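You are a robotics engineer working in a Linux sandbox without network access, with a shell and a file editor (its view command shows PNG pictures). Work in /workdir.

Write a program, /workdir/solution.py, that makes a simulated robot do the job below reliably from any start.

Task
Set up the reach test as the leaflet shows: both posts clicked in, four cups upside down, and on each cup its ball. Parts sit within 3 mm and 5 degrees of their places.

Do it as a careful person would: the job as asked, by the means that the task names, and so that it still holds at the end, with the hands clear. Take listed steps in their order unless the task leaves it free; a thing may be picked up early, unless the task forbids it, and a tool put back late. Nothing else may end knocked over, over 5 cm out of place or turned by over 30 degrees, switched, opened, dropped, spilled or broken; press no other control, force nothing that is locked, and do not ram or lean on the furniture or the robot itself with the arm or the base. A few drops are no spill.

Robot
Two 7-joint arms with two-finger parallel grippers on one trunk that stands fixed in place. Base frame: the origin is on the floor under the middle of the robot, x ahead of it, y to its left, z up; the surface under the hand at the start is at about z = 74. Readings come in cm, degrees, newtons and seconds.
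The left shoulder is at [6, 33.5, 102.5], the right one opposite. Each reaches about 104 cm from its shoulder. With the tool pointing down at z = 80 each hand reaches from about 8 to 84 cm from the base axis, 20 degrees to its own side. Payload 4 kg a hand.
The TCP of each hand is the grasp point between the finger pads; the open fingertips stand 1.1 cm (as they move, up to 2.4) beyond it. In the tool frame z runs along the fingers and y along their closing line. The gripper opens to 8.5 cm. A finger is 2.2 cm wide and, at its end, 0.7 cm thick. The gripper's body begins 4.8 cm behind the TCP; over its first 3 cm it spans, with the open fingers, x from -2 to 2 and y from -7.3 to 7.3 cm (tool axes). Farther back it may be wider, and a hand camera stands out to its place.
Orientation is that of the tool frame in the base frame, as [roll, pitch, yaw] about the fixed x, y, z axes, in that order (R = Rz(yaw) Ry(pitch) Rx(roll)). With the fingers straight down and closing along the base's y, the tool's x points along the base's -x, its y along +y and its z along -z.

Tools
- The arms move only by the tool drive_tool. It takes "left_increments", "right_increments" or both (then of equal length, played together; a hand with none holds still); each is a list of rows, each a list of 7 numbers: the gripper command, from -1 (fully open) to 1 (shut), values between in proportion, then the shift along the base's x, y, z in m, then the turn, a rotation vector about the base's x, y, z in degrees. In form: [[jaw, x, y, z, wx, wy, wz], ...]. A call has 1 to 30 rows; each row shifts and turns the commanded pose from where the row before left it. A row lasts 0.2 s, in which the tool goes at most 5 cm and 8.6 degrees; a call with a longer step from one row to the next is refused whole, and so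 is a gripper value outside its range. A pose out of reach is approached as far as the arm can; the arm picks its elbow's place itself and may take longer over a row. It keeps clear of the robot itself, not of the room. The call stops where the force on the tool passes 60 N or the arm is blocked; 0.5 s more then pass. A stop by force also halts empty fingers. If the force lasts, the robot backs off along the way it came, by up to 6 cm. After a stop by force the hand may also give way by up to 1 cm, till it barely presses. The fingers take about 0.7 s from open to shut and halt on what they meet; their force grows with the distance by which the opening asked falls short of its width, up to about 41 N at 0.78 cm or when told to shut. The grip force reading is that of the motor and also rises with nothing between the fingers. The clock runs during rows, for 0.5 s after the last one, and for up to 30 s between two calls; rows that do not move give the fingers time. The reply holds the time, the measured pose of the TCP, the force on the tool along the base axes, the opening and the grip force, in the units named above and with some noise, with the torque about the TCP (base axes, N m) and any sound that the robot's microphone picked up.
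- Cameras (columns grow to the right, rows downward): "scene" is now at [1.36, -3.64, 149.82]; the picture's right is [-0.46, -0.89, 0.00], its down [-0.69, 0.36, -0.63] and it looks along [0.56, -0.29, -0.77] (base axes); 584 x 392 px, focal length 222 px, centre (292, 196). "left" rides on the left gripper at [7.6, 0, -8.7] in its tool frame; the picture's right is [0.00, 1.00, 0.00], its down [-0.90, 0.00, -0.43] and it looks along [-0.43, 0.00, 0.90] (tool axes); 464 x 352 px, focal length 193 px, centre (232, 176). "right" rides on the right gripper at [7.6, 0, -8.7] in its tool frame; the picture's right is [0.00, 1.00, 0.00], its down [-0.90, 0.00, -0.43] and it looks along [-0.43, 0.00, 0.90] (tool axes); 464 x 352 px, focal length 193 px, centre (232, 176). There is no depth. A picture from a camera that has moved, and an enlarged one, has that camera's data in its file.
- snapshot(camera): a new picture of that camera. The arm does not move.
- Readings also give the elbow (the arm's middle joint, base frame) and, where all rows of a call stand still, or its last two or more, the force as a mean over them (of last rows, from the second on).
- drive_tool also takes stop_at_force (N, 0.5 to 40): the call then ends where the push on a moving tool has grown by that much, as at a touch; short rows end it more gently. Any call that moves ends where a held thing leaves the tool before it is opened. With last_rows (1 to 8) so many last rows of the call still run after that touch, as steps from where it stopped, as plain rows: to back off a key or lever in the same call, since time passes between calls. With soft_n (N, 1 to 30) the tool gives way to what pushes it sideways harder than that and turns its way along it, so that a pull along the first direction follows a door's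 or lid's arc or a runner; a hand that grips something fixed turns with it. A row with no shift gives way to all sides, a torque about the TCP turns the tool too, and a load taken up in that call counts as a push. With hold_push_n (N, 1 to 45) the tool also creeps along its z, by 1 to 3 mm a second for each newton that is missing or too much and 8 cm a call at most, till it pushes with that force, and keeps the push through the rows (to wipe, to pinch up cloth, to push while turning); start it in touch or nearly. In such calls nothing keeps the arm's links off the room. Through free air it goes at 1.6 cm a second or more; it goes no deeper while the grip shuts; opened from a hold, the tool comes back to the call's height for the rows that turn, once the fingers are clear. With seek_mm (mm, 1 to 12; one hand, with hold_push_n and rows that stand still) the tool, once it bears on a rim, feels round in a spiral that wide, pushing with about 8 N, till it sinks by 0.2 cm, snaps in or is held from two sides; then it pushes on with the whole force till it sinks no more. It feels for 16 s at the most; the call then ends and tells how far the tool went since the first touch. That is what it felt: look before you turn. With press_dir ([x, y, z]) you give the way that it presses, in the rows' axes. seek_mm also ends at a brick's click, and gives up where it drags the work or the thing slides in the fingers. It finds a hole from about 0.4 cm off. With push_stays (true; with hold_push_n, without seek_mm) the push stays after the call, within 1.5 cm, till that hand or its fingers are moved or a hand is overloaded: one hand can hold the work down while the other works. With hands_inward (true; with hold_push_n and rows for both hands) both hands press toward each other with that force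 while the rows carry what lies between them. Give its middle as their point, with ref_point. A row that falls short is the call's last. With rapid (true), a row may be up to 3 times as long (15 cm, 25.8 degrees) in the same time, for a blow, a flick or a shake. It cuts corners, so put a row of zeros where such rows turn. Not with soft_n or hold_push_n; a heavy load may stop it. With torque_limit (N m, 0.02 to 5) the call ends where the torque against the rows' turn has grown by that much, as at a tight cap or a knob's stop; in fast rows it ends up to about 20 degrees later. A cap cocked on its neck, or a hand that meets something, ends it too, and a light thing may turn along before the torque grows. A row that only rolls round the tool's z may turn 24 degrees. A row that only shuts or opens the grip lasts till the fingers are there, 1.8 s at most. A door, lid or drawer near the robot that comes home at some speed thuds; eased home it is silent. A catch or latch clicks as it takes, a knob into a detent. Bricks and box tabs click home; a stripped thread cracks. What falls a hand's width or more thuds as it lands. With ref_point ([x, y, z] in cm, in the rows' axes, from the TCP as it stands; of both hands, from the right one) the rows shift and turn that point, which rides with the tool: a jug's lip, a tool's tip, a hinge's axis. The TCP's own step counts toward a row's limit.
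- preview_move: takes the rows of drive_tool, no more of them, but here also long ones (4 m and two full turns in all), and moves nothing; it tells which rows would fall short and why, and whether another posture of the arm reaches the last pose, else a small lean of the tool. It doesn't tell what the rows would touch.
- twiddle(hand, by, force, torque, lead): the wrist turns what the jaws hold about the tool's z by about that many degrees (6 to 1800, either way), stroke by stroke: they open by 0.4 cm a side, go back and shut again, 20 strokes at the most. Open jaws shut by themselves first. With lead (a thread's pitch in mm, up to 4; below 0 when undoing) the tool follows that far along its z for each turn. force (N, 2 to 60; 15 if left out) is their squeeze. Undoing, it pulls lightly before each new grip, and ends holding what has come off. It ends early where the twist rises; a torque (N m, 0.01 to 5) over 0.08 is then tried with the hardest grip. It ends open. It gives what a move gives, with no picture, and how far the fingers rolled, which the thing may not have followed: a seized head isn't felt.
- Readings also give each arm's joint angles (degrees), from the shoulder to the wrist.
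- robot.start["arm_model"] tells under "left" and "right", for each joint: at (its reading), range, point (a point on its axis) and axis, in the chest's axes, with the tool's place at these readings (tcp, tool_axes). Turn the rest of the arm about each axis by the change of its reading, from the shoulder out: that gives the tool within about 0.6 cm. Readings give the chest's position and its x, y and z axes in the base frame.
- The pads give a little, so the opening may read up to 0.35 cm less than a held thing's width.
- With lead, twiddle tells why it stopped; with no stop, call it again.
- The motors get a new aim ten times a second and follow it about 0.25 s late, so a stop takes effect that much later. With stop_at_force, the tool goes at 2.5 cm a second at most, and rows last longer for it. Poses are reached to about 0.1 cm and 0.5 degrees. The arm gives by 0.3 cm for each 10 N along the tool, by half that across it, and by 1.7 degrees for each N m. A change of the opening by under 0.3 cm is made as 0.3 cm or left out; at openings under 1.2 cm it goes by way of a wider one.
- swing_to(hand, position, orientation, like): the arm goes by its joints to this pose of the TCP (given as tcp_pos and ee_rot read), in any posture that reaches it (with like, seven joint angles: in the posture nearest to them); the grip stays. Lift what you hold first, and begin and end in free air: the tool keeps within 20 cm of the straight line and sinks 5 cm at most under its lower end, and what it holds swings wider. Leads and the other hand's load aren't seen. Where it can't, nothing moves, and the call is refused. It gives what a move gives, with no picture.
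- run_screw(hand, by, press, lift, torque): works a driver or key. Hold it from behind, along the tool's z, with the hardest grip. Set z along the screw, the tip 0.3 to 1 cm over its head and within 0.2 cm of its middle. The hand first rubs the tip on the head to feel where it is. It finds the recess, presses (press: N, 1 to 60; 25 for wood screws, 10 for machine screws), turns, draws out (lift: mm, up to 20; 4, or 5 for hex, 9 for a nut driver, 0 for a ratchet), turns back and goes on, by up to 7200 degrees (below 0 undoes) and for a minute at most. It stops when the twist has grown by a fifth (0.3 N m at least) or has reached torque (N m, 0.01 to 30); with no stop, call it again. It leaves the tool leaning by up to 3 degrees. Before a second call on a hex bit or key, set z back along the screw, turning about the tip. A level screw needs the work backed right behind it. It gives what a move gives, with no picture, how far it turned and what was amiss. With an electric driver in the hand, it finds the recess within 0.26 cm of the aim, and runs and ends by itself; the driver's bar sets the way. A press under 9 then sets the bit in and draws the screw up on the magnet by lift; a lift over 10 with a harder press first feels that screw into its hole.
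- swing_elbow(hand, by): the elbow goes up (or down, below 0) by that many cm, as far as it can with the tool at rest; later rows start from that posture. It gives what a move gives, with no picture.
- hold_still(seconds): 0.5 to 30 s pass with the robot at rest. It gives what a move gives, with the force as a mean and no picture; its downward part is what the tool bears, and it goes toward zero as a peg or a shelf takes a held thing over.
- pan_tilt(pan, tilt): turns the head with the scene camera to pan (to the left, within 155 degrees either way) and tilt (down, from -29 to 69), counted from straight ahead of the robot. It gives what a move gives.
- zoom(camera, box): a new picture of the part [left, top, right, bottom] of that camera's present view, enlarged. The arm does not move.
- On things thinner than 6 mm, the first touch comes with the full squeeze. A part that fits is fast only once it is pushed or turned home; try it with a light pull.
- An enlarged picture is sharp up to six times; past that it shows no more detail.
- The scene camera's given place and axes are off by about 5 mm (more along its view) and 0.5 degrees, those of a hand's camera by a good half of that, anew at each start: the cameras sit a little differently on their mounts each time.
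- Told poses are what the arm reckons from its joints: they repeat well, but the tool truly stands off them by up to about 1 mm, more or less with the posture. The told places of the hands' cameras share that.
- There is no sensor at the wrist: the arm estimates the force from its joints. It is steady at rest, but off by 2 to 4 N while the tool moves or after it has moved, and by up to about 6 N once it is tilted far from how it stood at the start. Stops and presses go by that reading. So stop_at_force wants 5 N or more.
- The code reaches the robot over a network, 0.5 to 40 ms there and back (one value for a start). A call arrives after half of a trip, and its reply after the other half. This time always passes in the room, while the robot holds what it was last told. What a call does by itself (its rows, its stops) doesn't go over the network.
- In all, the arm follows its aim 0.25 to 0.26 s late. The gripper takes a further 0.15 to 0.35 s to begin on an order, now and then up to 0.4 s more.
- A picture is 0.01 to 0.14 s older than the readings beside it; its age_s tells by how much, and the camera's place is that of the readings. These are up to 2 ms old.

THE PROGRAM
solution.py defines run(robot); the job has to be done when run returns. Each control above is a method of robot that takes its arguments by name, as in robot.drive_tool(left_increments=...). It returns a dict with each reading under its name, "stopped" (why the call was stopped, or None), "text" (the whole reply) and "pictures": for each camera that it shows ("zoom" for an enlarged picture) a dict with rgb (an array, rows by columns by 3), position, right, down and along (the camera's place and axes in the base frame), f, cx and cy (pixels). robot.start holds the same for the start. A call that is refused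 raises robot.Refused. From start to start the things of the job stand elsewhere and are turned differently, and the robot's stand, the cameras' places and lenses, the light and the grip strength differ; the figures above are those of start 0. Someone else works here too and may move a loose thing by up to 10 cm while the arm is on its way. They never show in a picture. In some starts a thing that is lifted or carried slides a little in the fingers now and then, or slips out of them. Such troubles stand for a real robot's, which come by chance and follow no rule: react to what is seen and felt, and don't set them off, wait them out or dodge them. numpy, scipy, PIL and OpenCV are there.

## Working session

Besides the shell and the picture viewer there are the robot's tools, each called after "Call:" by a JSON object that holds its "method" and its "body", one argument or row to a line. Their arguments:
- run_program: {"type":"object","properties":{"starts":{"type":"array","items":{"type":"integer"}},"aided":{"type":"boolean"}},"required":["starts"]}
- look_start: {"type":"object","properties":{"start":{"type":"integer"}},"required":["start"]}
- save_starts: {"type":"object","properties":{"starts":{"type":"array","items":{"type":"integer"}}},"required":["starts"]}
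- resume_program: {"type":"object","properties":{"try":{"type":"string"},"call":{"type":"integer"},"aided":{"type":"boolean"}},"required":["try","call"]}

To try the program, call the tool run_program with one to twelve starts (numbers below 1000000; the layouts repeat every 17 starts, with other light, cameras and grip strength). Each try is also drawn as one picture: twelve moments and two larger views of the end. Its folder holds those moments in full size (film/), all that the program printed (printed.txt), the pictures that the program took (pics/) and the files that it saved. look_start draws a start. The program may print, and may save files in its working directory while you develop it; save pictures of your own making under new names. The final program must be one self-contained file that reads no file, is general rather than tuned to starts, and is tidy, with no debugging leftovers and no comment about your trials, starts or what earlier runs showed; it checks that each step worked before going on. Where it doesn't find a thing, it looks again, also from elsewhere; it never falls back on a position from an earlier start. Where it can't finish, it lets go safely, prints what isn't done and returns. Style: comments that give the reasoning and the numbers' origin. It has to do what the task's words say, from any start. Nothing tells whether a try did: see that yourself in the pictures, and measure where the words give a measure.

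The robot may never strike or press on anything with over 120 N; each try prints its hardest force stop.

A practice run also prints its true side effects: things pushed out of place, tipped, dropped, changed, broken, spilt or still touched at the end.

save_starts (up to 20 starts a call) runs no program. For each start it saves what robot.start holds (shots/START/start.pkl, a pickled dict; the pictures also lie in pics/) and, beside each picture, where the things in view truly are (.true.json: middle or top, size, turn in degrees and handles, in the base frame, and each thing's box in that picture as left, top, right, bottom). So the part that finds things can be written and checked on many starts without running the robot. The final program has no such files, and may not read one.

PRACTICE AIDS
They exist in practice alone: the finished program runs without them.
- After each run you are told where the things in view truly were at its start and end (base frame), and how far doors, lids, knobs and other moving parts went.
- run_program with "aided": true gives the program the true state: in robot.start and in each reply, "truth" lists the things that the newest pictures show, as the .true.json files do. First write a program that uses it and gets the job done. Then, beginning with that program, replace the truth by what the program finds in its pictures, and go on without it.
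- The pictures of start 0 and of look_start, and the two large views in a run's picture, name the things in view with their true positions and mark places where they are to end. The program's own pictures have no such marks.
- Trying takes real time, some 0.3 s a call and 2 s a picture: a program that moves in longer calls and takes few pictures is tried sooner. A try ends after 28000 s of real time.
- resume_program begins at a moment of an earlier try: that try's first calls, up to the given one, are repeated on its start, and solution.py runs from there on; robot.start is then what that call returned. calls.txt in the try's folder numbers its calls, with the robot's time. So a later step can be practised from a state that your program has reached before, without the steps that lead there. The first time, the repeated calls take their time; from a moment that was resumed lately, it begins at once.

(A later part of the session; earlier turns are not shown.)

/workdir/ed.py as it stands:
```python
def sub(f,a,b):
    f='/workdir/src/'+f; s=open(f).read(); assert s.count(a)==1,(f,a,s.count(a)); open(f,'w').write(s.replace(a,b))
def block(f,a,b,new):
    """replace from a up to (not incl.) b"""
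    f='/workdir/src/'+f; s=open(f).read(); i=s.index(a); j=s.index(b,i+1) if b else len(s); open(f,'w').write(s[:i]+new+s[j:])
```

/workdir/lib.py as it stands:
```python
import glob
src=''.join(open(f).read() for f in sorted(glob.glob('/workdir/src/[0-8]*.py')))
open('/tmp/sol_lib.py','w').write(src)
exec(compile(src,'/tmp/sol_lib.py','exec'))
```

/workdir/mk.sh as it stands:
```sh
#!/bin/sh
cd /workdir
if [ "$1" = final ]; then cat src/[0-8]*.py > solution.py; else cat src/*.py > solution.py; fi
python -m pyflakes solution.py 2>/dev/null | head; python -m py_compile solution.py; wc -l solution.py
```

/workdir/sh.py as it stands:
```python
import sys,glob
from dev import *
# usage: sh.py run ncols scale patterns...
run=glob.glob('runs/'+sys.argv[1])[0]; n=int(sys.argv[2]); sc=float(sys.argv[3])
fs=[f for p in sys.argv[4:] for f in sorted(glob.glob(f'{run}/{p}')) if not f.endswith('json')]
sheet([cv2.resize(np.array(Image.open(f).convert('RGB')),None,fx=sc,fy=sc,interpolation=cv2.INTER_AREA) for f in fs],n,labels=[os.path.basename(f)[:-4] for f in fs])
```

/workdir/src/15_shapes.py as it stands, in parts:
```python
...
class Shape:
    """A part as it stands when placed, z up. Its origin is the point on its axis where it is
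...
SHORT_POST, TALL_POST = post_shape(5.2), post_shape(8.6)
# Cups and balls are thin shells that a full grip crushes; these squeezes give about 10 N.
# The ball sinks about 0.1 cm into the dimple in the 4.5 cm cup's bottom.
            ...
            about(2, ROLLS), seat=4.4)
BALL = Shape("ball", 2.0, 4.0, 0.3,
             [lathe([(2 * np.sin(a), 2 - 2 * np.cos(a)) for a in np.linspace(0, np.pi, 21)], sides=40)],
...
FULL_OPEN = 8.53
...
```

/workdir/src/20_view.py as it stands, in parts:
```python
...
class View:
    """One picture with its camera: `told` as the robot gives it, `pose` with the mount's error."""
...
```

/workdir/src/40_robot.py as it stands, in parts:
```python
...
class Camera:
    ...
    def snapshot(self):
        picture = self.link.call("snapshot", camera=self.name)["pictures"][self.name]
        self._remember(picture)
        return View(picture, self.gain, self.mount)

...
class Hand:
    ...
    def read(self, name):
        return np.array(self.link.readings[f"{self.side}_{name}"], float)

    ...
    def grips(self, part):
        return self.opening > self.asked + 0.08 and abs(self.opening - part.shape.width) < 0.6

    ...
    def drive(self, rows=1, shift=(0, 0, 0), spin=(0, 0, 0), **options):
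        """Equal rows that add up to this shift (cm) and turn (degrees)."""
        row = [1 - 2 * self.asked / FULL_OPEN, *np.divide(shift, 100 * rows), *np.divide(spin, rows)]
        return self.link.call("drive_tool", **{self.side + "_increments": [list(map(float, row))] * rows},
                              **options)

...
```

Call:
{"method": "resume_program", "body": {
  "try": "018_start0",
  "call": 249
}}

```text
start 0: the program ran to its end; ended at 473 s after 44 calls; force stops 0; side effects: wt ball near is still touched; picture: runs/019_start0/film.png
truly, at the start (base frame, cm): target cup middle [47.7, 6.0, 76.2], turned 93.0 degrees; target ball middle [38.7, -18.4, 76.0], turned -66.0 degrees; target cup middle [68.5, 3.7, 76.2], turned 121.0 degrees; target ball middle [69.6, -24.4, 76.0], turned 69.0 degrees; target cup middle [60.4, 5.0, 76.2], turned 103.0 degrees; target ball middle [54.4, -23.8, 76.0], turned -176.0 degrees; target cup middle [36.0, 1.9, 76.2], turned 92.0 degrees; target ball middle [64.5, -40.6, 76.0], turned 0.0 degrees; short post middle [37.4, -7.3, 76.6], turned 106.0 degrees; tall post middle [67.0, -14.5, 75.9], turned 140.0 degrees; ball holder middle [59.0, -30.5, 74.5], turned -90.0 degrees; gripper finger middle [49.1, 29.0, 75.8], turned -90.0 degrees; gripper finger middle [53.9, 29.0, 75.8], turned -90.0 degrees; finger stand middle [51.5, 29.5, 74.7], turned -90.0 degrees; joint pin middle [48.9, 38.5, 74.8], turned -90.0 degrees; gripper palm middle [68.5, 27.7, 76.3], turned -90.0 degrees
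truly, at the end (base frame, cm): target cup middle [52.9, -3.2, 77.4], turned 77.0 degrees; target ball middle [38.7, -18.4, 76.0], turned -66.0 degrees; target cup middle [59.4, -8.4, 81.8], turned 48.0 degrees; target ball middle [69.7, -24.3, 76.0], turned 69.0 degrees; target cup middle [52.7, -13.5, 77.4], turned -179.0 degrees; target ball middle [54.4, -23.8, 76.0], turned -176.0 degrees; target cup middle [59.3, -18.7, 85.2], turned -117.0 degrees; target ball middle [64.5, -40.6, 76.0], turned 0.0 degrees; short post middle [59.4, -8.4, 77.8], turned -90.0 degrees; tall post middle [59.4, -18.8, 79.5], turned 90.0 degrees; ball holder middle [59.0, -30.5, 74.5], turned -90.0 degrees; reach test leaflet middle [86.2, -17.7, 87.3], turned -92.0 degrees; gripper finger middle [53.9, 29.0, 75.8], turned -90.0 degrees; gripper finger middle [49.1, 29.0, 75.8], turned -90.0 degrees; joint pin middle [48.9, 38.5, 74.8], turned -90.0 degrees; finger stand middle [51.5, 29.5, 74.7], turned -90.0 degrees
 0.1  2.6]
    459.4 4.28 0.1 None [-1.   0.1  2.6]
3.95 460.6 4.0 0.0 None [-1.1  0.1  2.6]
    461.3 4.0 0.1 None [-1.   0.1  2.5]
    462.0 4.0 0.0 None [-1.   0.1  2.6]
    462.7 4.0 0.1 None [-0.9  0.3  2.7]
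3.6 463.9 3.35 25.3 None [-1.1  0.2  2.8]
[271 465s]     drive_tool right z 77.18 F [-1.0, 0.4, 2.6] stopped: stopped in row 1 (right hand): the held thing left the tool; the commanded pose is now the measured one []
    464.7 4.0 0.0 stopped in row 1 (right hand): the held thing left the tool; the commanded pose is now the measured one [-1.   0.4  2.6]
    465.4 3.71 2.0 None [-0.9  0.2  2.6]
    466.1 3.71 2.6 None [-1.1  0.3  2.5]
5.6 467.4 5.54 0.1 None [-1.1  0.1  2.6]
    468.1 5.54 0.2 None [-1.1  0.1  2.6]
    468.8 5.54 0.1 None [-0.9  0.1  2.6]
    469.5 5.54 0.1 None [-1.   0.2  2.7]
3.6 470.8 3.71 2.2 None [-1.1  0.3  2.6]
    471.5 3.71 2.7 None [-0.9  0.2  2.6]
    472.2 3.71 2.7 None [-1.   0.2  2.7]
    472.9 3.71 3.0 None [-1.   0.2  2.6]
[283 473s] placed 6
```

```bash
cd /workdir; grep -v '^\s*$' runs/019_start0/printed.txt | cut -c1-180 | head -60;  python sh.py '019*' 4 0.8 'g*.jpg'
```

```text
4.5 441.0 4.54 0.0 None [-1.1  0.4  2.6]
    441.7 4.54 0.0 None [-1.1  0.2  2.6]
    442.4 4.54 0.1 None [-1.   0.2  2.7]
    443.1 4.54 0.0 None [-1.   0.3  2.6]
4.15 444.4 4.1 0.0 None [-1.   0.2  2.6]
    445.1 4.1 0.1 None [-1.1  0.2  2.6]
    445.8 4.1 0.1 None [-1.1  0.4  2.6]
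    446.4 4.1 0.1 None [-1.1  0.2  2.5]
3.8 447.6 3.71 2.3 None [-1.   0.3  2.5]
    448.4 3.71 2.7 None [-1.   0.3  2.6]
    449.1 3.71 2.6 None [-1.2  0.   2.6]
    449.8 3.71 2.6 None [-1.   0.3  2.5]
[ WARN:0@21.617] global loadsave.cpp:1063 imwrite_ Unsupported depth image for selected encoder is fallbacked to CV_8U.
3.45 450.9 3.6 5.3 None [-1.   0.4  2.6]
    451.6 3.6 4.6 None [-1.1  0.1  2.7]
    452.3 3.6 5.2 None [-0.9  0.2  2.6]
    453.0 3.6 4.8 None [-1.   0.2  2.5]
5.6 454.1 5.62 0.0 None [-0.9  0.3  2.6]
    454.8 5.62 0.1 None [-0.9  0.1  2.6]
    455.5 5.62 0.1 None [-0.9  0.2  2.6]
    456.2 5.62 0.0 None [-1.1  0.1  2.6]
4.3 457.3 4.28 0.0 None [-1.1  0.2  2.6]
    458.0 4.28 0.0 None [-1.1  0.1  2.5]
    458.7 4.28 0.0 None [-0.9  0.1  2.6]
    459.4 4.28 0.1 None [-1.   0.1  2.6]
3.95 460.6 4.0 0.0 None [-1.1  0.1  2.6]
    461.3 4.0 0.1 None [-1.   0.1  2.5]
    462.0 4.0 0.0 None [-1.   0.1  2.6]
    462.7 4.0 0.1 None [-0.9  0.3  2.7]
3.6 463.9 3.35 25.3 None [-1.1  0.2  2.8]
[271 465s]     drive_tool right z 77.18 F [-1.0, 0.4, 2.6] stopped: stopped in row 1 (right hand): the held thing left the tool; the commanded pose is now the measured one []
    464.7 4.0 0.0 stopped in row 1 (right hand): the held thing left the tool; the commanded pose is now the measured one [-1.   0.4  2.6]
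    465.4 3.71 2.0 None [-0.9  0.2  2.6]
    466.1 3.71 2.6 None [-1.1  0.3  2.5]
5.6 467.4 5.54 0.1 None [-1.1  0.1  2.6]
    468.1 5.54 0.2 None [-1.1  0.1  2.6]
    468.8 5.54 0.1 None [-0.9  0.1  2.6]
    469.5 5.54 0.1 None [-1.   0.2  2.7]
3.6 470.8 3.71 2.2 None [-1.1  0.3  2.6]
    471.5 3.71 2.7 None [-0.9  0.2  2.6]
    472.2 3.71 2.7 None [-1.   0.2  2.7]
    472.9 3.71 3.0 None [-1.   0.2  2.6]
[283 473s] placed 6
```

View /workdir/v/a.png

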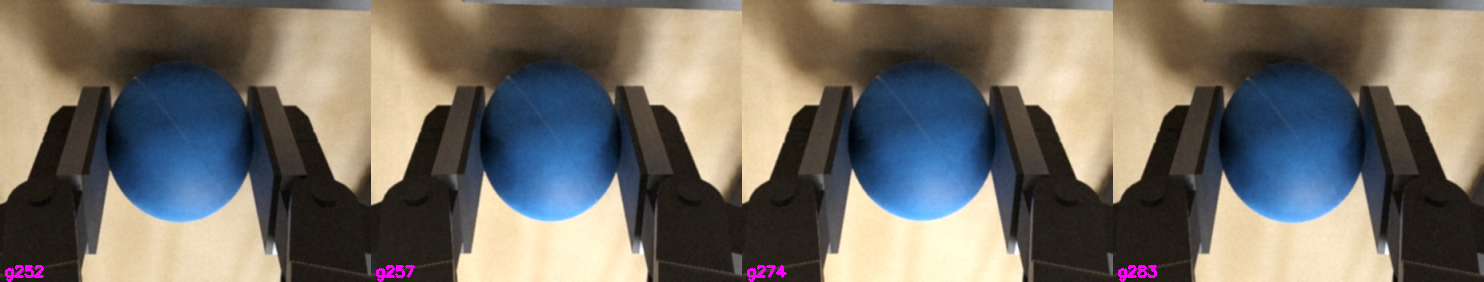

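```bash
cd /workdir; cat > resume.txt <<'E'
017_start0/state239.pkl
h=job.hands[1]; h.asked=5.6
import time
def trace(w):
    h.asked=w; t0=h.link.readings['time_s']; r=h.drive(1,(0,0,0.03)); out=[f'{r["time_s"]-t0:.1f}:{h.opening:.2f}/{h.read("grip_force"):.0f}'+('!' if r['stopped'] else '')]
    for i in range(14):
        time.sleep(0.08); r=job.link.robot.preview_move(right_increments=[[0,0,0,0,0,0,0]])
        if 'right_grip_width' not in r: r=job.link.robot.snapshot(camera='right')
        out.append(f'{r["right_grip_width"]:.2f}/{r["right_grip_force"]:.0f}')
    print(w,' '.join(out), r['time_s']-t0)
    h.asked=5.6; h.drive(1,(0,0,-0.03)); h.drive(3)
for w in (3.7,3.7,3.7,3.7,3.6,3.6,3.6,3.5,3.5,3.5,3.4,3.4,3.4): trace(w)
E
```

```text
(no output)
```

Call:
{"method": "resume_program", "body": {
  "try": "018_start0",
  "call": 249
}}

```text
start 0: the program ran to its end; ended at 442 s after 3 calls; force stops 0; side effects: wt ball near is still touched; picture: runs/020_start0/film.png
truly, at the start (base frame, cm): target cup middle [47.7, 6.0, 76.2], turned 93.0 degrees; target ball middle [38.7, -18.4, 76.0], turned -66.0 degrees; target cup middle [68.5, 3.7, 76.2], turned 121.0 degrees; target ball middle [69.6, -24.4, 76.0], turned 69.0 degrees; target cup middle [60.4, 5.0, 76.2], turned 103.0 degrees; target ball middle [54.4, -23.8, 76.0], turned -176.0 degrees; target cup middle [36.0, 1.9, 76.2], turned 92.0 degrees; target ball middle [64.5, -40.6, 76.0], turned 0.0 degrees; short post middle [37.4, -7.3, 76.6], turned 106.0 degrees; tall post middle [67.0, -14.5, 75.9], turned 140.0 degrees; ball holder middle [59.0, -30.5, 74.5], turned -90.0 degrees; gripper finger middle [49.1, 29.0, 75.8], turned -90.0 degrees; gripper finger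 middle [53.9, 29.0, 75.8], turned -90.0 degrees; finger stand middle [51.5, 29.5, 74.7], turned -90.0 degrees; joint pin middle [48.9, 38.5, 74.8], turned -90.0 degrees; gripper palm middle [68.5, 27.7, 76.3], turned -90.0 degrees
truly, at the end (base frame, cm): target cup middle [52.9, -3.2, 77.4], turned 77.0 degrees; target ball middle [38.7, -18.4, 76.0], turned -66.0 degrees; target cup middle [59.4, -8.4, 81.8], turned 48.0 degrees; target ball middle [69.6, -24.4, 75.9], turned 69.0 degrees; target cup middle [52.7, -13.5, 77.4], turned -179.0 degrees; target ball middle [54.4, -23.8, 76.0], turned -176.0 degrees; target cup middle [59.3, -18.7, 85.2], turned -117.0 degrees; target ball middle [64.5, -40.6, 76.0], turned 0.0 degrees; short post middle [59.4, -8.4, 77.8], turned -90.0 degrees; tall post middle [59.4, -18.8, 79.5], turned 90.0 degrees; ball holder middle [59.0, -30.5, 74.5], turned -90.0 degrees; reach test leaflet middle [86.2, -17.7, 87.3], turned -92.0 degrees; gripper finger middle [53.9, 29.0, 75.8], turned -90.0 degrees; gripper finger middle [49.1, 29.0, 75.8], turned -90.0 degrees; joint pin middle [48.9, 38.5, 74.8], turned -90.0 degrees; finger stand middle [51.5, 29.5, 74.7], turned -90.0 degrees
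[240 442s]     drive_tool right z 77.22 F [-1.1, 0.4, 2.1] stopped: stopped in row 1 (right hand): the held thing left the tool; the commanded pose is now the measured one []
Traceback (most recent call last):
  File "solution.py", line 1458, in run
    exec(code.strip() or 'job.work()', {**globals(), 'job': job})
    ~~~~^^^^^^^^^^^^^^^^^^^^^^^^^^^^^^^^^^^^^^^^^^^^^^^^^^^^^^^^^
  File "<string>", line 11, in <module>
  File "<string>", line 8, in trace
KeyError: 'right_grip_width'

[240 442s] placed 6
```

```bash
cd /workdir; grep -v '^\s*$' runs/020_start0/printed.txt | cut -c1-200 | head -40
```

```text
[240 442s]     drive_tool right z 77.22 F [-1.1, 0.4, 2.1] stopped: stopped in row 1 (right hand): the held thing left the tool; the commanded pose is now the measured one []
Traceback (most recent call last):
  File "solution.py", line 1458, in run
    exec(code.strip() or 'job.work()', {**globals(), 'job': job})
    ~~~~^^^^^^^^^^^^^^^^^^^^^^^^^^^^^^^^^^^^^^^^^^^^^^^^^^^^^^^^^
  File "<string>", line 11, in <module>
  File "<string>", line 8, in trace
KeyError: 'right_grip_width'
[240 442s] placed 6
```

```bash
cd /workdir; cat > resume.txt <<'E'
017_start0/state239.pkl
h=job.hands[1]; h.asked=5.6
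R=job.link.robot
def one(w,rows=1):
    t0=h.link.readings['time_s']; r=R.drive_tool(right_increments=[[1-2*x/FULL_OPEN,0,0,0,0,0,0] for x in np.atleast_1d(w).tolist()*rows]); h.link.readings.update(r)
    return f'{r["time_s"]-t0:.1f}s {h.opening:.2f}/{h.read("grip_force"):.0f}'+('!' if r['stopped'] else '')+(' CRACK' if 'crack' in r['text'] else '')
for w in (3.7,3.6,3.5,3.4,3.3):
    for k in range(6):
        print(w,' | '.join([one(w),one(w),one(w)])); one(5.6)
E
```

```text
(no output)
```

Call:
{"method": "resume_program", "body": {
  "try": "018_start0",
  "call": 249
}}

```text
start 0: the program ran to its end; ended at 558 s after 120 calls; force stops 0; side effects: none; picture: runs/021_start0/film.png
truly, at the start (base frame, cm): target cup middle [47.7, 6.0, 76.2], turned 93.0 degrees; target ball middle [38.7, -18.4, 76.0], turned -66.0 degrees; target cup middle [68.5, 3.7, 76.2], turned 121.0 degrees; target ball middle [69.6, -24.4, 76.0], turned 69.0 degrees; target cup middle [60.4, 5.0, 76.2], turned 103.0 degrees; target ball middle [54.4, -23.8, 76.0], turned -176.0 degrees; target cup middle [36.0, 1.9, 76.2], turned 92.0 degrees; target ball middle [64.5, -40.6, 76.0], turned 0.0 degrees; short post middle [37.4, -7.3, 76.6], turned 106.0 degrees; tall post middle [67.0, -14.5, 75.9], turned 140.0 degrees; ball holder middle [59.0, -30.5, 74.5], turned -90.0 degrees; gripper finger middle [49.1, 29.0, 75.8], turned -90.0 degrees; gripper finger middle [53.9, 29.0, 75.8], turned -90.0 degrees; finger stand middle [51.5, 29.5, 74.7], turned -90.0 degrees; joint pin middle [48.9, 38.5, 74.8], turned -90.0 degrees; gripper palm middle [68.5, 27.7, 76.3], turned -90.0 degrees
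truly, at the end (base frame, cm): target cup middle [52.9, -3.2, 77.4], turned 77.0 degrees; target ball middle [38.7, -18.4, 76.0], turned -66.0 degrees; target cup middle [59.4, -8.4, 81.8], turned 48.0 degrees; target ball middle [69.7, -24.1, 76.0], turned 69.0 degrees; target cup middle [52.7, -13.5, 77.4], turned -179.0 degrees; target ball middle [54.4, -23.8, 76.0], turned -176.0 degrees; target cup middle [59.3, -18.7, 85.2], turned -117.0 degrees; target ball middle [64.5, -40.6, 76.0], turned 0.0 degrees; short post middle [59.4, -8.4, 77.8], turned -90.0 degrees; tall post middle [59.4, -18.8, 79.5], turned 90.0 degrees; ball holder middle [59.0, -30.5, 74.5], turned -90.0 degrees; reach test leaflet middle [86.2, -17.7, 87.3], turned -92.0 degrees; gripper finger middle [53.9, 29.0, 75.8], turned -90.0 degrees; gripper finger middle [49.1, 29.0, 75.8], turned -90.0 degrees; joint pin middle [48.9, 38.5, 74.8], turned -90.0 degrees; finger stand middle [51.5, 29.5, 74.7], turned -90.0 degrees
s 3.67/3
3.6 1.7s 3.67/2 | 0.7s 3.71/2 | 0.7s 3.71/3
3.6 1.1s 3.67/2 | 0.7s 3.67/4 | 0.7s 3.67/3
3.6 2.0s 3.60/0 | 0.5s 3.85/6! | 1.4s 4.54/0!
3.6 1.2s 3.71/2 | 1.2s 3.71/3 | 0.7s 3.71/2
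3.5 1.1s 3.64/4 | 0.7s 3.64/4 | 0.7s 3.64/4
3.5 1.3s 3.64/4 | 0.7s 3.64/4 | 0.7s 3.64/4
3.5 1.1s 3.64/4 | 0.7s 3.64/4 | 0.7s 3.64/4
3.5 1.1s 3.64/4 | 0.7s 3.64/4 | 0.7s 3.64/4
3.5 1.1s 3.64/4 | 0.7s 3.64/3 | 0.7s 3.64/4
3.5 1.1s 3.64/4 | 0.7s 3.64/4 | 0.7s 3.64/4
3.4 1.1s 3.60/5 | 0.7s 3.60/5 | 0.7s 3.60/5
3.4 1.3s 3.60/4 | 0.7s 3.60/5 | 0.7s 3.60/5
3.4 1.3s 3.60/5 | 0.7s 3.60/5 | 0.7s 3.60/4
3.4 1.1s 3.60/4 | 0.7s 3.64/4 | 0.7s 3.64/4
3.4 2.0s 3.56/6 | 0.7s 3.56/6 | 0.7s 3.56/6
3.4 1.4s 3.60/5 | 0.6s 3.60/5 | 0.8s 3.60/5
3.3 1.1s 3.56/6 | 0.7s 3.56/6 | 0.7s 3.56/6
3.3 1.1s 3.53/7 | 0.7s 3.53/6 | 0.7s 3.53/7
3.3 1.3s 3.56/6 | 0.7s 3.56/6 | 0.7s 3.56/5
3.3 1.1s 3.53/7 | 0.7s 3.53/7 | 0.7s 3.53/7
3.3 1.1s 3.56/6 | 0.7s 3.56/5 | 0.7s 3.56/5
3.3 1.1s 3.53/7 | 0.7s 3.53/7 | 0.7s 3.53/6
[239 558s] placed 6
```

```bash
cd /workdir; grep -v '^\s*$' runs/021_start0/printed.txt | cut -c1-200 | head -40
```

```text
3.7 2.2s 3.74/1! | 0.7s 3.82/2 | 0.7s 3.82/2
3.7 1.1s 3.71/3 | 0.7s 3.71/2 | 0.7s 3.71/3
3.7 1.5s 3.67/4 | 0.7s 3.67/3 | 0.7s 3.67/2
3.7 1.1s 3.67/4 | 0.7s 3.67/4 | 0.7s 3.67/4
3.7 1.1s 3.82/2 | 0.7s 3.82/1 | 0.7s 3.82/2
3.7 1.1s 3.71/3 | 0.7s 3.71/3 | 0.7s 3.71/3
3.6 2.0s 3.71/2 | 0.7s 3.71/3 | 0.7s 3.71/3
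3.6 1.1s 3.67/3 | 0.7s 3.67/3 | 0.7s 3.67/3
3.6 1.7s 3.67/2 | 0.7s 3.71/2 | 0.7s 3.71/3
3.6 1.1s 3.67/2 | 0.7s 3.67/4 | 0.7s 3.67/3
3.6 2.0s 3.60/0 | 0.5s 3.85/6! | 1.4s 4.54/0!
3.6 1.2s 3.71/2 | 1.2s 3.71/3 | 0.7s 3.71/2
3.5 1.1s 3.64/4 | 0.7s 3.64/4 | 0.7s 3.64/4
3.5 1.3s 3.64/4 | 0.7s 3.64/4 | 0.7s 3.64/4
3.5 1.1s 3.64/4 | 0.7s 3.64/4 | 0.7s 3.64/4
3.5 1.1s 3.64/4 | 0.7s 3.64/4 | 0.7s 3.64/4
3.5 1.1s 3.64/4 | 0.7s 3.64/3 | 0.7s 3.64/4
3.5 1.1s 3.64/4 | 0.7s 3.64/4 | 0.7s 3.64/4
3.4 1.1s 3.60/5 | 0.7s 3.60/5 | 0.7s 3.60/5
3.4 1.3s 3.60/4 | 0.7s 3.60/5 | 0.7s 3.60/5
3.4 1.3s 3.60/5 | 0.7s 3.60/5 | 0.7s 3.60/4
3.4 1.1s 3.60/4 | 0.7s 3.64/4 | 0.7s 3.64/4
3.4 2.0s 3.56/6 | 0.7s 3.56/6 | 0.7s 3.56/6
3.4 1.4s 3.60/5 | 0.6s 3.60/5 | 0.8s 3.60/5
3.3 1.1s 3.56/6 | 0.7s 3.56/6 | 0.7s 3.56/6
3.3 1.1s 3.53/7 | 0.7s 3.53/6 | 0.7s 3.53/7
3.3 1.3s 3.56/6 | 0.7s 3.56/6 | 0.7s 3.56/5
3.3 1.1s 3.53/7 | 0.7s 3.53/7 | 0.7s 3.53/7
3.3 1.1s 3.56/6 | 0.7s 3.56/5 | 0.7s 3.56/5
3.3 1.1s 3.53/7 | 0.7s 3.53/7 | 0.7s 3.53/6
[239 558s] placed 6
```

```bash
cd /workdir; python - <<'E'
from ed import *
sub('15_shapes.py','BALL = Shape("ball", 2.0, 4.0, 0.3,','BALL = Shape("ball", 2.0, 4.0, 0.65,')
sub('15_shapes.py',"these squeezes give about 10 N.","these squeezes give 10 and 6 N.")
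sub('40_robot.py',"return self.opening > self.asked + 0.08 and abs(self.opening - part.shape.width) < 0.6","return max(self.asked + 0.08, part.shape.width - 0.8) < self.opening < part.shape.width + 0.5")
E
echo 017_start0/state239.pkl > resume.txt; ./mk.sh; python -c "
import json,glob
print(open(glob.glob('shots/1/pics/*scene.true.json')[0]).read()[:600])"
```

```text
1461 solution.py
{"time_s": 0.0, "things": [{"name": "target cup", "centre": [53.4, -0.3, 76.2], "size": [5.0, 5.0, 4.5], "yaw": 87.0, "tilt": 180, "foot_top_z": [74.0, 78.5], "box": [252, 205, 267, 223]}, {"name": "target ball", "centre": [46.9, -28.7, 76.0], "size": [4.0, 4.0, 4.0], "yaw": -156.0, "tilt": 0, "foot_top_z": [74.0, 78.0], "box": [344, 210, 357, 222]}, {"name": "target cup", "centre": [74.3, 4.6, 76.2], "size": [5.0, 5.0, 4.5], "yaw": 65.0, "tilt": 180, "foot_top_z": [74.0, 78.5], "box": [233, 161, 246, 178]}, {"name": "target ball", "centre": [46.4, -9.9, 76.0], "size": [4.0, 4.0, 4.0], "yaw": 
```

Call:
{"method": "resume_program", "body": {
  "try": "017_start0",
  "call": 239
}}

```text
start 0: the program ran to its end; ended at 603 s after 116 calls; force stops 0; side effects: none; picture: runs/022_start0/film.png
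truly, at the start (base frame, cm): target cup middle [47.7, 6.0, 76.2], turned 93.0 degrees; target ball middle [38.7, -18.4, 76.0], turned -66.0 degrees; target cup middle [68.5, 3.7, 76.2], turned 121.0 degrees; target ball middle [69.6, -24.4, 76.0], turned 69.0 degrees; target cup middle [60.4, 5.0, 76.2], turned 103.0 degrees; target ball middle [54.4, -23.8, 76.0], turned -176.0 degrees; target cup middle [36.0, 1.9, 76.2], turned 92.0 degrees; target ball middle [64.5, -40.6, 76.0], turned 0.0 degrees; short post middle [37.4, -7.3, 76.6], turned 106.0 degrees; tall post middle [67.0, -14.5, 75.9], turned 140.0 degrees; ball holder middle [59.0, -30.5, 74.5], turned -90.0 degrees; gripper finger middle [49.1, 29.0, 75.8], turned -90.0 degrees; gripper finger middle [53.9, 29.0, 75.8], turned -90.0 degrees; finger stand middle [51.5, 29.5, 74.7], turned -90.0 degrees; joint pin middle [48.9, 38.5, 74.8], turned -90.0 degrees; gripper palm middle [68.5, 27.7, 76.3], turned -90.0 degrees
truly, at the end (base frame, cm): target cup middle [52.9, -3.2, 77.4], turned 77.0 degrees; target ball middle [38.7, -18.4, 76.0], turned -66.0 degrees; target cup middle [59.4, -8.4, 81.8], turned 48.0 degrees; target ball middle [59.4, -8.3, 86.0], turned -83.0 degrees; target cup middle [52.7, -13.5, 77.4], turned -179.0 degrees; target ball middle [54.4, -23.8, 76.0], turned -176.0 degrees; target cup middle [59.3, -18.7, 85.2], turned -117.0 degrees; target ball middle [64.5, -40.6, 76.0], turned 0.0 degrees; tall post middle [59.4, -18.8, 79.5], turned 90.0 degrees; ball holder middle [59.0, -30.5, 74.5], turned -90.0 degrees; reach test leaflet middle [86.2, -17.7, 87.3], turned -92.0 degrees; gripper finger middle [53.9, 29.0, 75.8], turned -90.0 degrees; gripper finger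 middle [49.1, 29.0, 75.8], turned -90.0 degrees; joint pin middle [48.9, 38.5, 74.8], turned -90.0 degrees; finger stand middle [51.5, 29.5, 74.7], turned -90.0 degrees; joint pin middle [48.9, 43.5, 74.8], turned -90.0 degrees
11  2.77] sup=0.58 vis=1.00
pink ball: it isn't between the fingers.
[343 585s] way right [ 52.   -34.   114.03] roll -60 lean -0 sw 0 legs 1 (0.0)
[346 588s]   fit#54 check_placed blue x=[-0.05  0.09 -0.01 -0.01  0.    2.64] sup=1.00 vis=0.85
[346 588s]   fit#55 check_placed purple x=[-0.11  0.06  0.   -0.03  0.   -5.41] sup=0.85 vis=1.00
[346 588s]   fit#56 check_placed red x=[ 0.03 -0.06  0.01 -0.05  0.08  0.79] sup=0.98 vis=1.00
[346 588s]   fit#57 check_placed black x=[-0.08  0.1  -0.01 -0.18 -0.02 -4.85] sup=0.92 vis=1.00
[346 588s] best_picking pink ball at [ 64.53 -40.77  75.92] tilt 1 seated=True cost 4.7 right [ 64.57 -40.14  77.04] roll -94 lean 29 sw 0 (0.6)
[347 591s] way right [ 64.57 -40.14  83.04] roll -94 lean 29 sw 0 legs 1 (0.0)
[349 595s]   fit#58 approach pink x=[-0.04  0.13  0.09  0.12  0.07 -3.51] sup=0.78 vis=1.00
[353 599s]   fit#59 pick pink x=[ 0.   -0.56 -0.16  0.1   0.02 -3.35] sup=0.64 vis=1.00
pink ball: it isn't between the fingers.
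[355 603s] placed 7
```

```bash
cd /workdir; grep -v '^\s*$' runs/022_start0/printed.txt | grep -v -E " way |best_picking" | cut -c1-150 | head -80
```

```text
[242 423s]   fit#1 check_placed purple x=[-0.11  0.06  0.    0.01  0.   -5.39] sup=0.85 vis=1.00
[242 423s]   fit#2 check_placed red x=[ 0.03 -0.06  0.01 -0.09  0.03  0.43] sup=0.98 vis=1.00
[242 423s]   fit#3 check_placed black x=[-0.08  0.1  -0.01 -0.18  0.02 -6.36] sup=0.92 vis=1.00
[242 423s]   fit#4 check_placed yellow x=[-0.06 -0.03 -0.    0.06 -0.08 -0.61] sup=1.00 vis=1.00
[246 436s]   fit#5 approach blue x=[ 0.05 -0.08 -0.09  0.01 -0.09 -0.27] sup=1.00 vis=1.00
[249 440s]   fit#6 pick blue x=[ 0.    0.02 -0.01 -0.01 -0.05 -0.03] sup=0.99 vis=1.00
[250 442s] grip 3.35 -> 3.56 F 5.0 (0.0)
[257 456s]   fit#7 measure_held blue x=[-0.37 -0.1   0.36  0.07  0.96 -0.39] sup=0.87 vis=0.64
[257 456s]   fit#8 seat_offset yellow x=[-0.03 -0.04 -0.02] sup=0.96 vis=1.00
[259 457s]   fit#9 measure_held blue x=[-0.03 -0.01  0.03  0.73  1.17 -1.16] sup=0.95 vis=0.64
[259 457s]   fit#10 seat_offset yellow x=[-0.03 -0.04 -0.03] sup=0.90 vis=0.91
[261 459s]     drive_tool right z 87.52 F [-1.4, 0.9, 1.7] stopped: None []
[262 459s]   fit#11 measure_held blue x=[-0.02  0.02 -0.01 -0.58  2.16  0.23] sup=0.89 vis=0.65
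[267 464s]   fit#12 check_placed blue x=[-0.05  0.09 -0.   -0.01  0.    2.41] sup=1.00 vis=0.85
[267 464s]   fit#13 check_placed purple x=[-0.11  0.06  0.    0.02  0.01 -5.25] sup=0.85 vis=1.00
[267 464s]   fit#14 check_placed red x=[ 0.03 -0.06  0.01 -0.09  0.05  0.4 ] sup=1.00 vis=1.00
[267 464s]   fit#15 check_placed black x=[-0.08  0.1  -0.01 -0.19 -0.   -5.59] sup=0.89 vis=1.00
[270 470s]   fit#16 approach pink x=[-0.08 -0.09 -0.08  0.25 -0.18 -3.78] sup=0.81 vis=1.00
[273 474s]   fit#17 pick pink x=[ 0.17 -0.97 -0.2   0.14  0.04  0.66] sup=0.64 vis=1.00
pink ball: it isn't between the fingers.
[278 481s]   fit#18 check_placed blue x=[-0.05  0.09 -0.01 -0.01 -0.    2.19] sup=1.00 vis=0.85
[278 481s]   fit#19 check_placed purple x=[-0.11  0.06  0.   -0.03  0.   -5.58] sup=0.85 vis=1.00
[278 481s]   fit#20 check_placed red x=[ 0.03 -0.06  0.01 -0.06  0.07  0.66] sup=0.98 vis=1.00
[278 481s]   fit#21 check_placed black x=[-0.07  0.1  -0.01 -0.18 -0.03 -4.62] sup=0.90 vis=1.00
[281 488s]   fit#22 approach pink x=[ 0.    0.04  0.05  0.11 -0.02 -3.06] sup=0.78 vis=1.00
[284 491s]   fit#23 pick pink x=[ 0.05 -0.88 -0.22 -0.01 -0.06  0.73] sup=0.60 vis=1.00
pink ball: it isn't between the fingers.
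[289 499s]   fit#24 check_placed blue x=[-0.05  0.09 -0.01 -0.01 -0.    1.86] sup=1.00 vis=0.85
[289 499s]   fit#25 check_placed purple x=[-0.11  0.06  0.   -0.02  0.   -5.08] sup=0.85 vis=1.00
[289 499s]   fit#26 check_placed red x=[ 0.03 -0.06  0.01 -0.08  0.04  0.78] sup=0.97 vis=1.00
[289 499s]   fit#27 check_placed black x=[-0.08  0.1  -0.01 -0.17 -0.02 -4.98] sup=0.92 vis=1.00
[292 505s]   fit#28 approach pink x=[-0.02  0.03  0.01 -0.    0.07 -3.13] sup=0.77 vis=1.00
[297 510s]   fit#29 pick pink x=[ 0.04 -0.88 -0.22  0.02 -0.03  0.87] sup=0.56 vis=1.00
pink ball: it isn't between the fingers.
[302 518s]   fit#30 check_placed blue x=[-0.05  0.09 -0.01 -0.   -0.    4.3 ] sup=1.00 vis=0.85
[302 518s]   fit#31 check_placed purple x=[-0.11  0.06  0.   -0.01 -0.   -5.31] sup=0.87 vis=1.00
[302 518s]   fit#32 check_placed red x=[ 0.03 -0.06  0.01 -0.03  0.07  1.37] sup=0.98 vis=1.00
[302 518s]   fit#33 check_placed black x=[-0.07  0.1  -0.01 -0.06 -0.04 -5.2 ] sup=0.89 vis=1.00
[305 524s]   fit#34 approach pink x=[ 0.02  0.01  0.03  0.15  0.01 -3.82] sup=0.80 vis=1.00
[308 528s]   fit#35 pick pink x=[-0.06 -0.8  -0.24  0.03 -0.02 -2.23] sup=0.57 vis=1.00
pink ball: it isn't between the fingers.
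[313 536s]   fit#36 check_placed blue x=[-0.05  0.09 -0.01 -0.01  0.    2.99] sup=1.00 vis=0.85
[313 536s]   fit#37 check_placed purple x=[-0.11  0.06  0.   -0.01  0.02 -5.35] sup=0.87 vis=1.00
[313 536s]   fit#38 check_placed red x=[ 0.03 -0.06  0.01 -0.08  0.05  0.56] sup=0.97 vis=1.00
[313 536s]   fit#39 check_placed black x=[-0.07  0.1  -0.01 -0.03 -0.06 -4.38] sup=0.90 vis=1.00
[316 542s]   fit#40 approach pink x=[ 0.02 -0.16 -0.1  -0.08  0.17 -0.26] sup=0.85 vis=1.00
[319 546s]   fit#41 pick pink x=[ 0.13 -0.73 -0.17  0.02  0.07  2.04] sup=0.60 vis=1.00
pink ball: it isn't between the fingers.
[324 553s]   fit#42 check_placed blue x=[-0.05  0.09 -0.01 -0.01 -0.    2.46] sup=1.00 vis=0.85
[324 553s]   fit#43 check_placed purple x=[-0.11  0.06  0.    0.   -0.   -5.5 ] sup=0.88 vis=1.00
[324 553s]   fit#44 check_placed red x=[ 0.03 -0.06  0.01 -0.08  0.05  0.6 ] sup=0.98 vis=1.00
[324 553s]   fit#45 check_placed black x=[-0.07  0.1  -0.01 -0.18 -0.03 -4.84] sup=0.92 vis=1.00
[327 560s]   fit#46 approach pink x=[-0.03  0.12  0.05  0.21 -0.11  2.23] sup=0.81 vis=1.00
[330 564s]   fit#47 pick pink x=[ 0.17 -0.96 -0.21  0.04 -0.03 -4.13] sup=0.68 vis=1.00
pink ball: it isn't between the fingers.
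[335 571s]   fit#48 check_placed blue x=[-0.05  0.09 -0.01 -0.01  0.    2.98] sup=1.00 vis=0.85
[335 571s]   fit#49 check_placed purple x=[-0.11  0.07  0.    0.02 -0.01 -4.34] sup=0.87 vis=1.00
[335 571s]   fit#50 check_placed red x=[ 0.03 -0.06  0.01 -0.04  0.07  1.41] sup=0.97 vis=1.00
[335 571s]   fit#51 check_placed black x=[-0.08  0.1  -0.01 -0.18 -0.01 -5.33] sup=0.92 vis=1.00
[338 577s]   fit#52 approach pink x=[ 0.02 -0.07 -0.06  0.06  0.14  0.56] sup=0.79 vis=1.00
[341 581s]   fit#53 pick pink x=[ 0.17 -0.81 -0.17  0.02  0.11  2.77] sup=0.58 vis=1.00
pink ball: it isn't between the fingers.
[346 588s]   fit#54 check_placed blue x=[-0.05  0.09 -0.01 -0.01  0.    2.64] sup=1.00 vis=0.85
[346 588s]   fit#55 check_placed purple x=[-0.11  0.06  0.   -0.03  0.   -5.41] sup=0.85 vis=1.00
[346 588s]   fit#56 check_placed red x=[ 0.03 -0.06  0.01 -0.05  0.08  0.79] sup=0.98 vis=1.00
[346 588s]   fit#57 check_placed black x=[-0.08  0.1  -0.01 -0.18 -0.02 -4.85] sup=0.92 vis=1.00
[349 595s]   fit#58 approach pink x=[-0.04  0.13  0.09  0.12  0.07 -3.51] sup=0.78 vis=1.00
[353 599s]   fit#59 pick pink x=[ 0.   -0.56 -0.16  0.1   0.02 -3.35] sup=0.64 vis=1.00
pink ball: it isn't between the fingers.
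[355 603s] placed 7
```

```bash
cd /workdir; python sh.py '022*' 3 1 'f016*.jpg' 'f017*.jpg' 'f023*.jpg' 'f007*.jpg' 'f011*.jpg' 'f012*.jpg'
```

```text
(no output)
```

View /workdir/v/a.png

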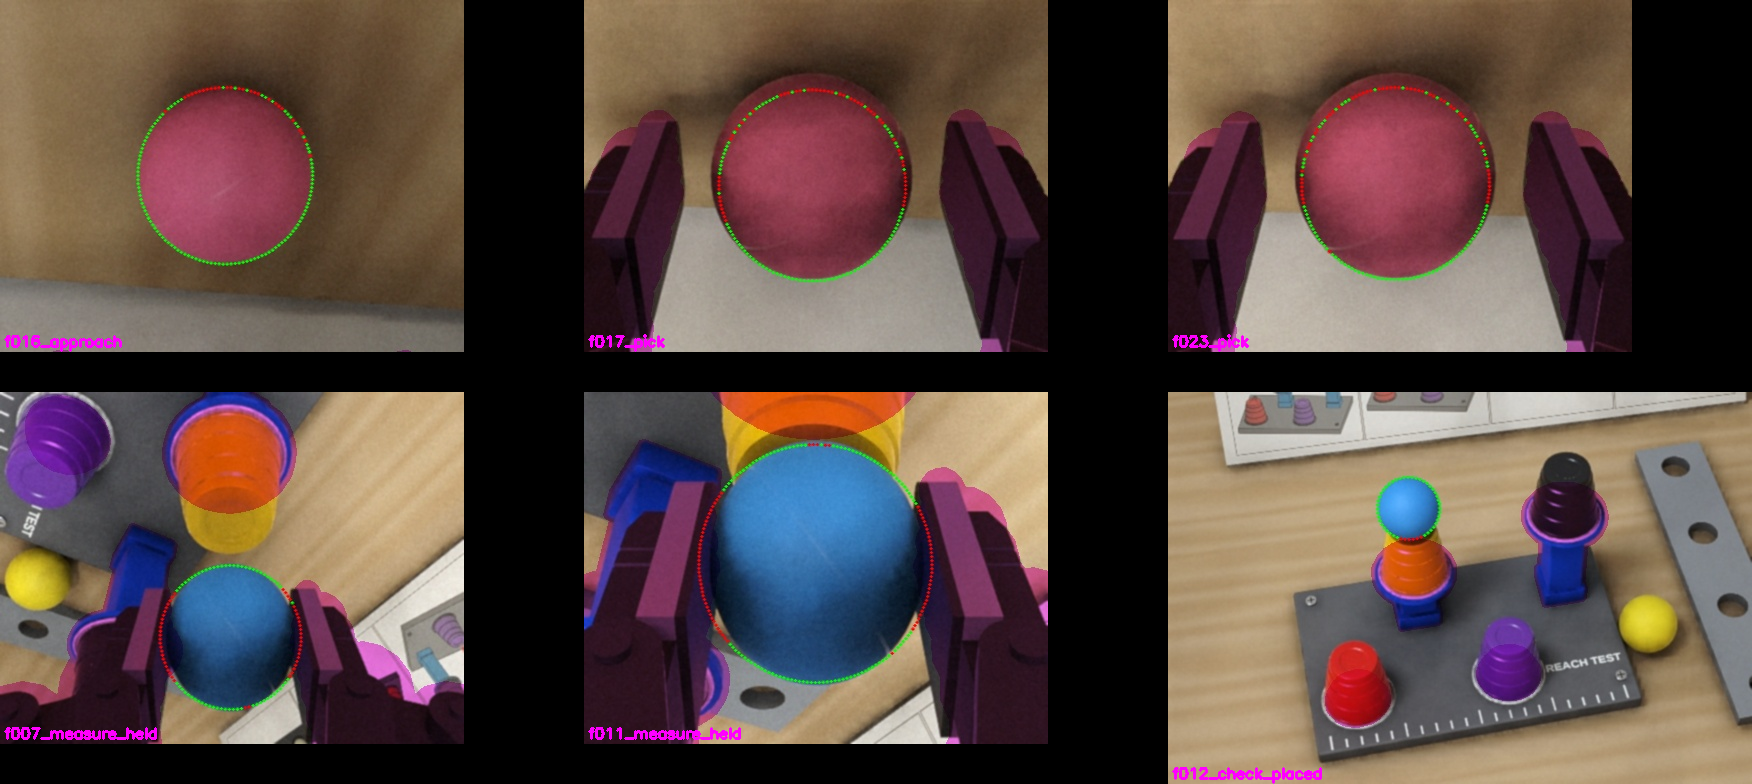

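```bash
cd /workdir; cat > t_fit.py <<'E'
from lib import *
import pickle,glob,sys
np.set_printoptions(precision=2,suppress=True,linewidth=200)
def loadfit(f):
    d=pickle.load(open(f,'rb')); pic=dict(d['pic']); pic['rgb']=cv2.imdecode(pic['rgb'],1)
    v=View(pic,d['gain']); v.pose=d['pose']; v.hidden=np.unpackbits(d['hidden'])[:v.hidden.size].reshape(v.hidden.shape)
    return d,v
E
python - <<'E'
import sys; sys.path.insert(0,'/workdir')
from t_fit import *
d,v=loadfit('/workdir/runs/022_start0/f017.pkl')
for y in range(60,120,5): print(y, v._hsv[y,228], v._hsv[175,120+(y-60)//2])
E
```

```text
60 [22.14  0.47  0.24] [33.8   0.41  0.57]
65 [23.24  0.53  0.22] [35.49  0.41  0.56]
70 [20.33  0.55  0.21] [31.89  0.37  0.52]
75 [-1.28  0.55  0.3 ] [16.53  0.5   0.3 ]
80 [-3.23  0.56  0.35] [-8.63  0.61  0.23]
85 [-3.79  0.6   0.35] [-5.01  0.6   0.25]
90 [-7.77  0.63  0.37] [-5.71  0.63  0.28]
95 [-7.54  0.61  0.41] [-5.75  0.62  0.32]
100 [-7.02  0.62  0.44] [-7.65  0.59  0.43]
105 [-8.93  0.6   0.48] [-9.25  0.6   0.49]
110 [-12.26   0.59   0.5 ] [-10.06   0.58   0.55]
115 [-10.28   0.62   0.49] [-10.36   0.57   0.57]
```

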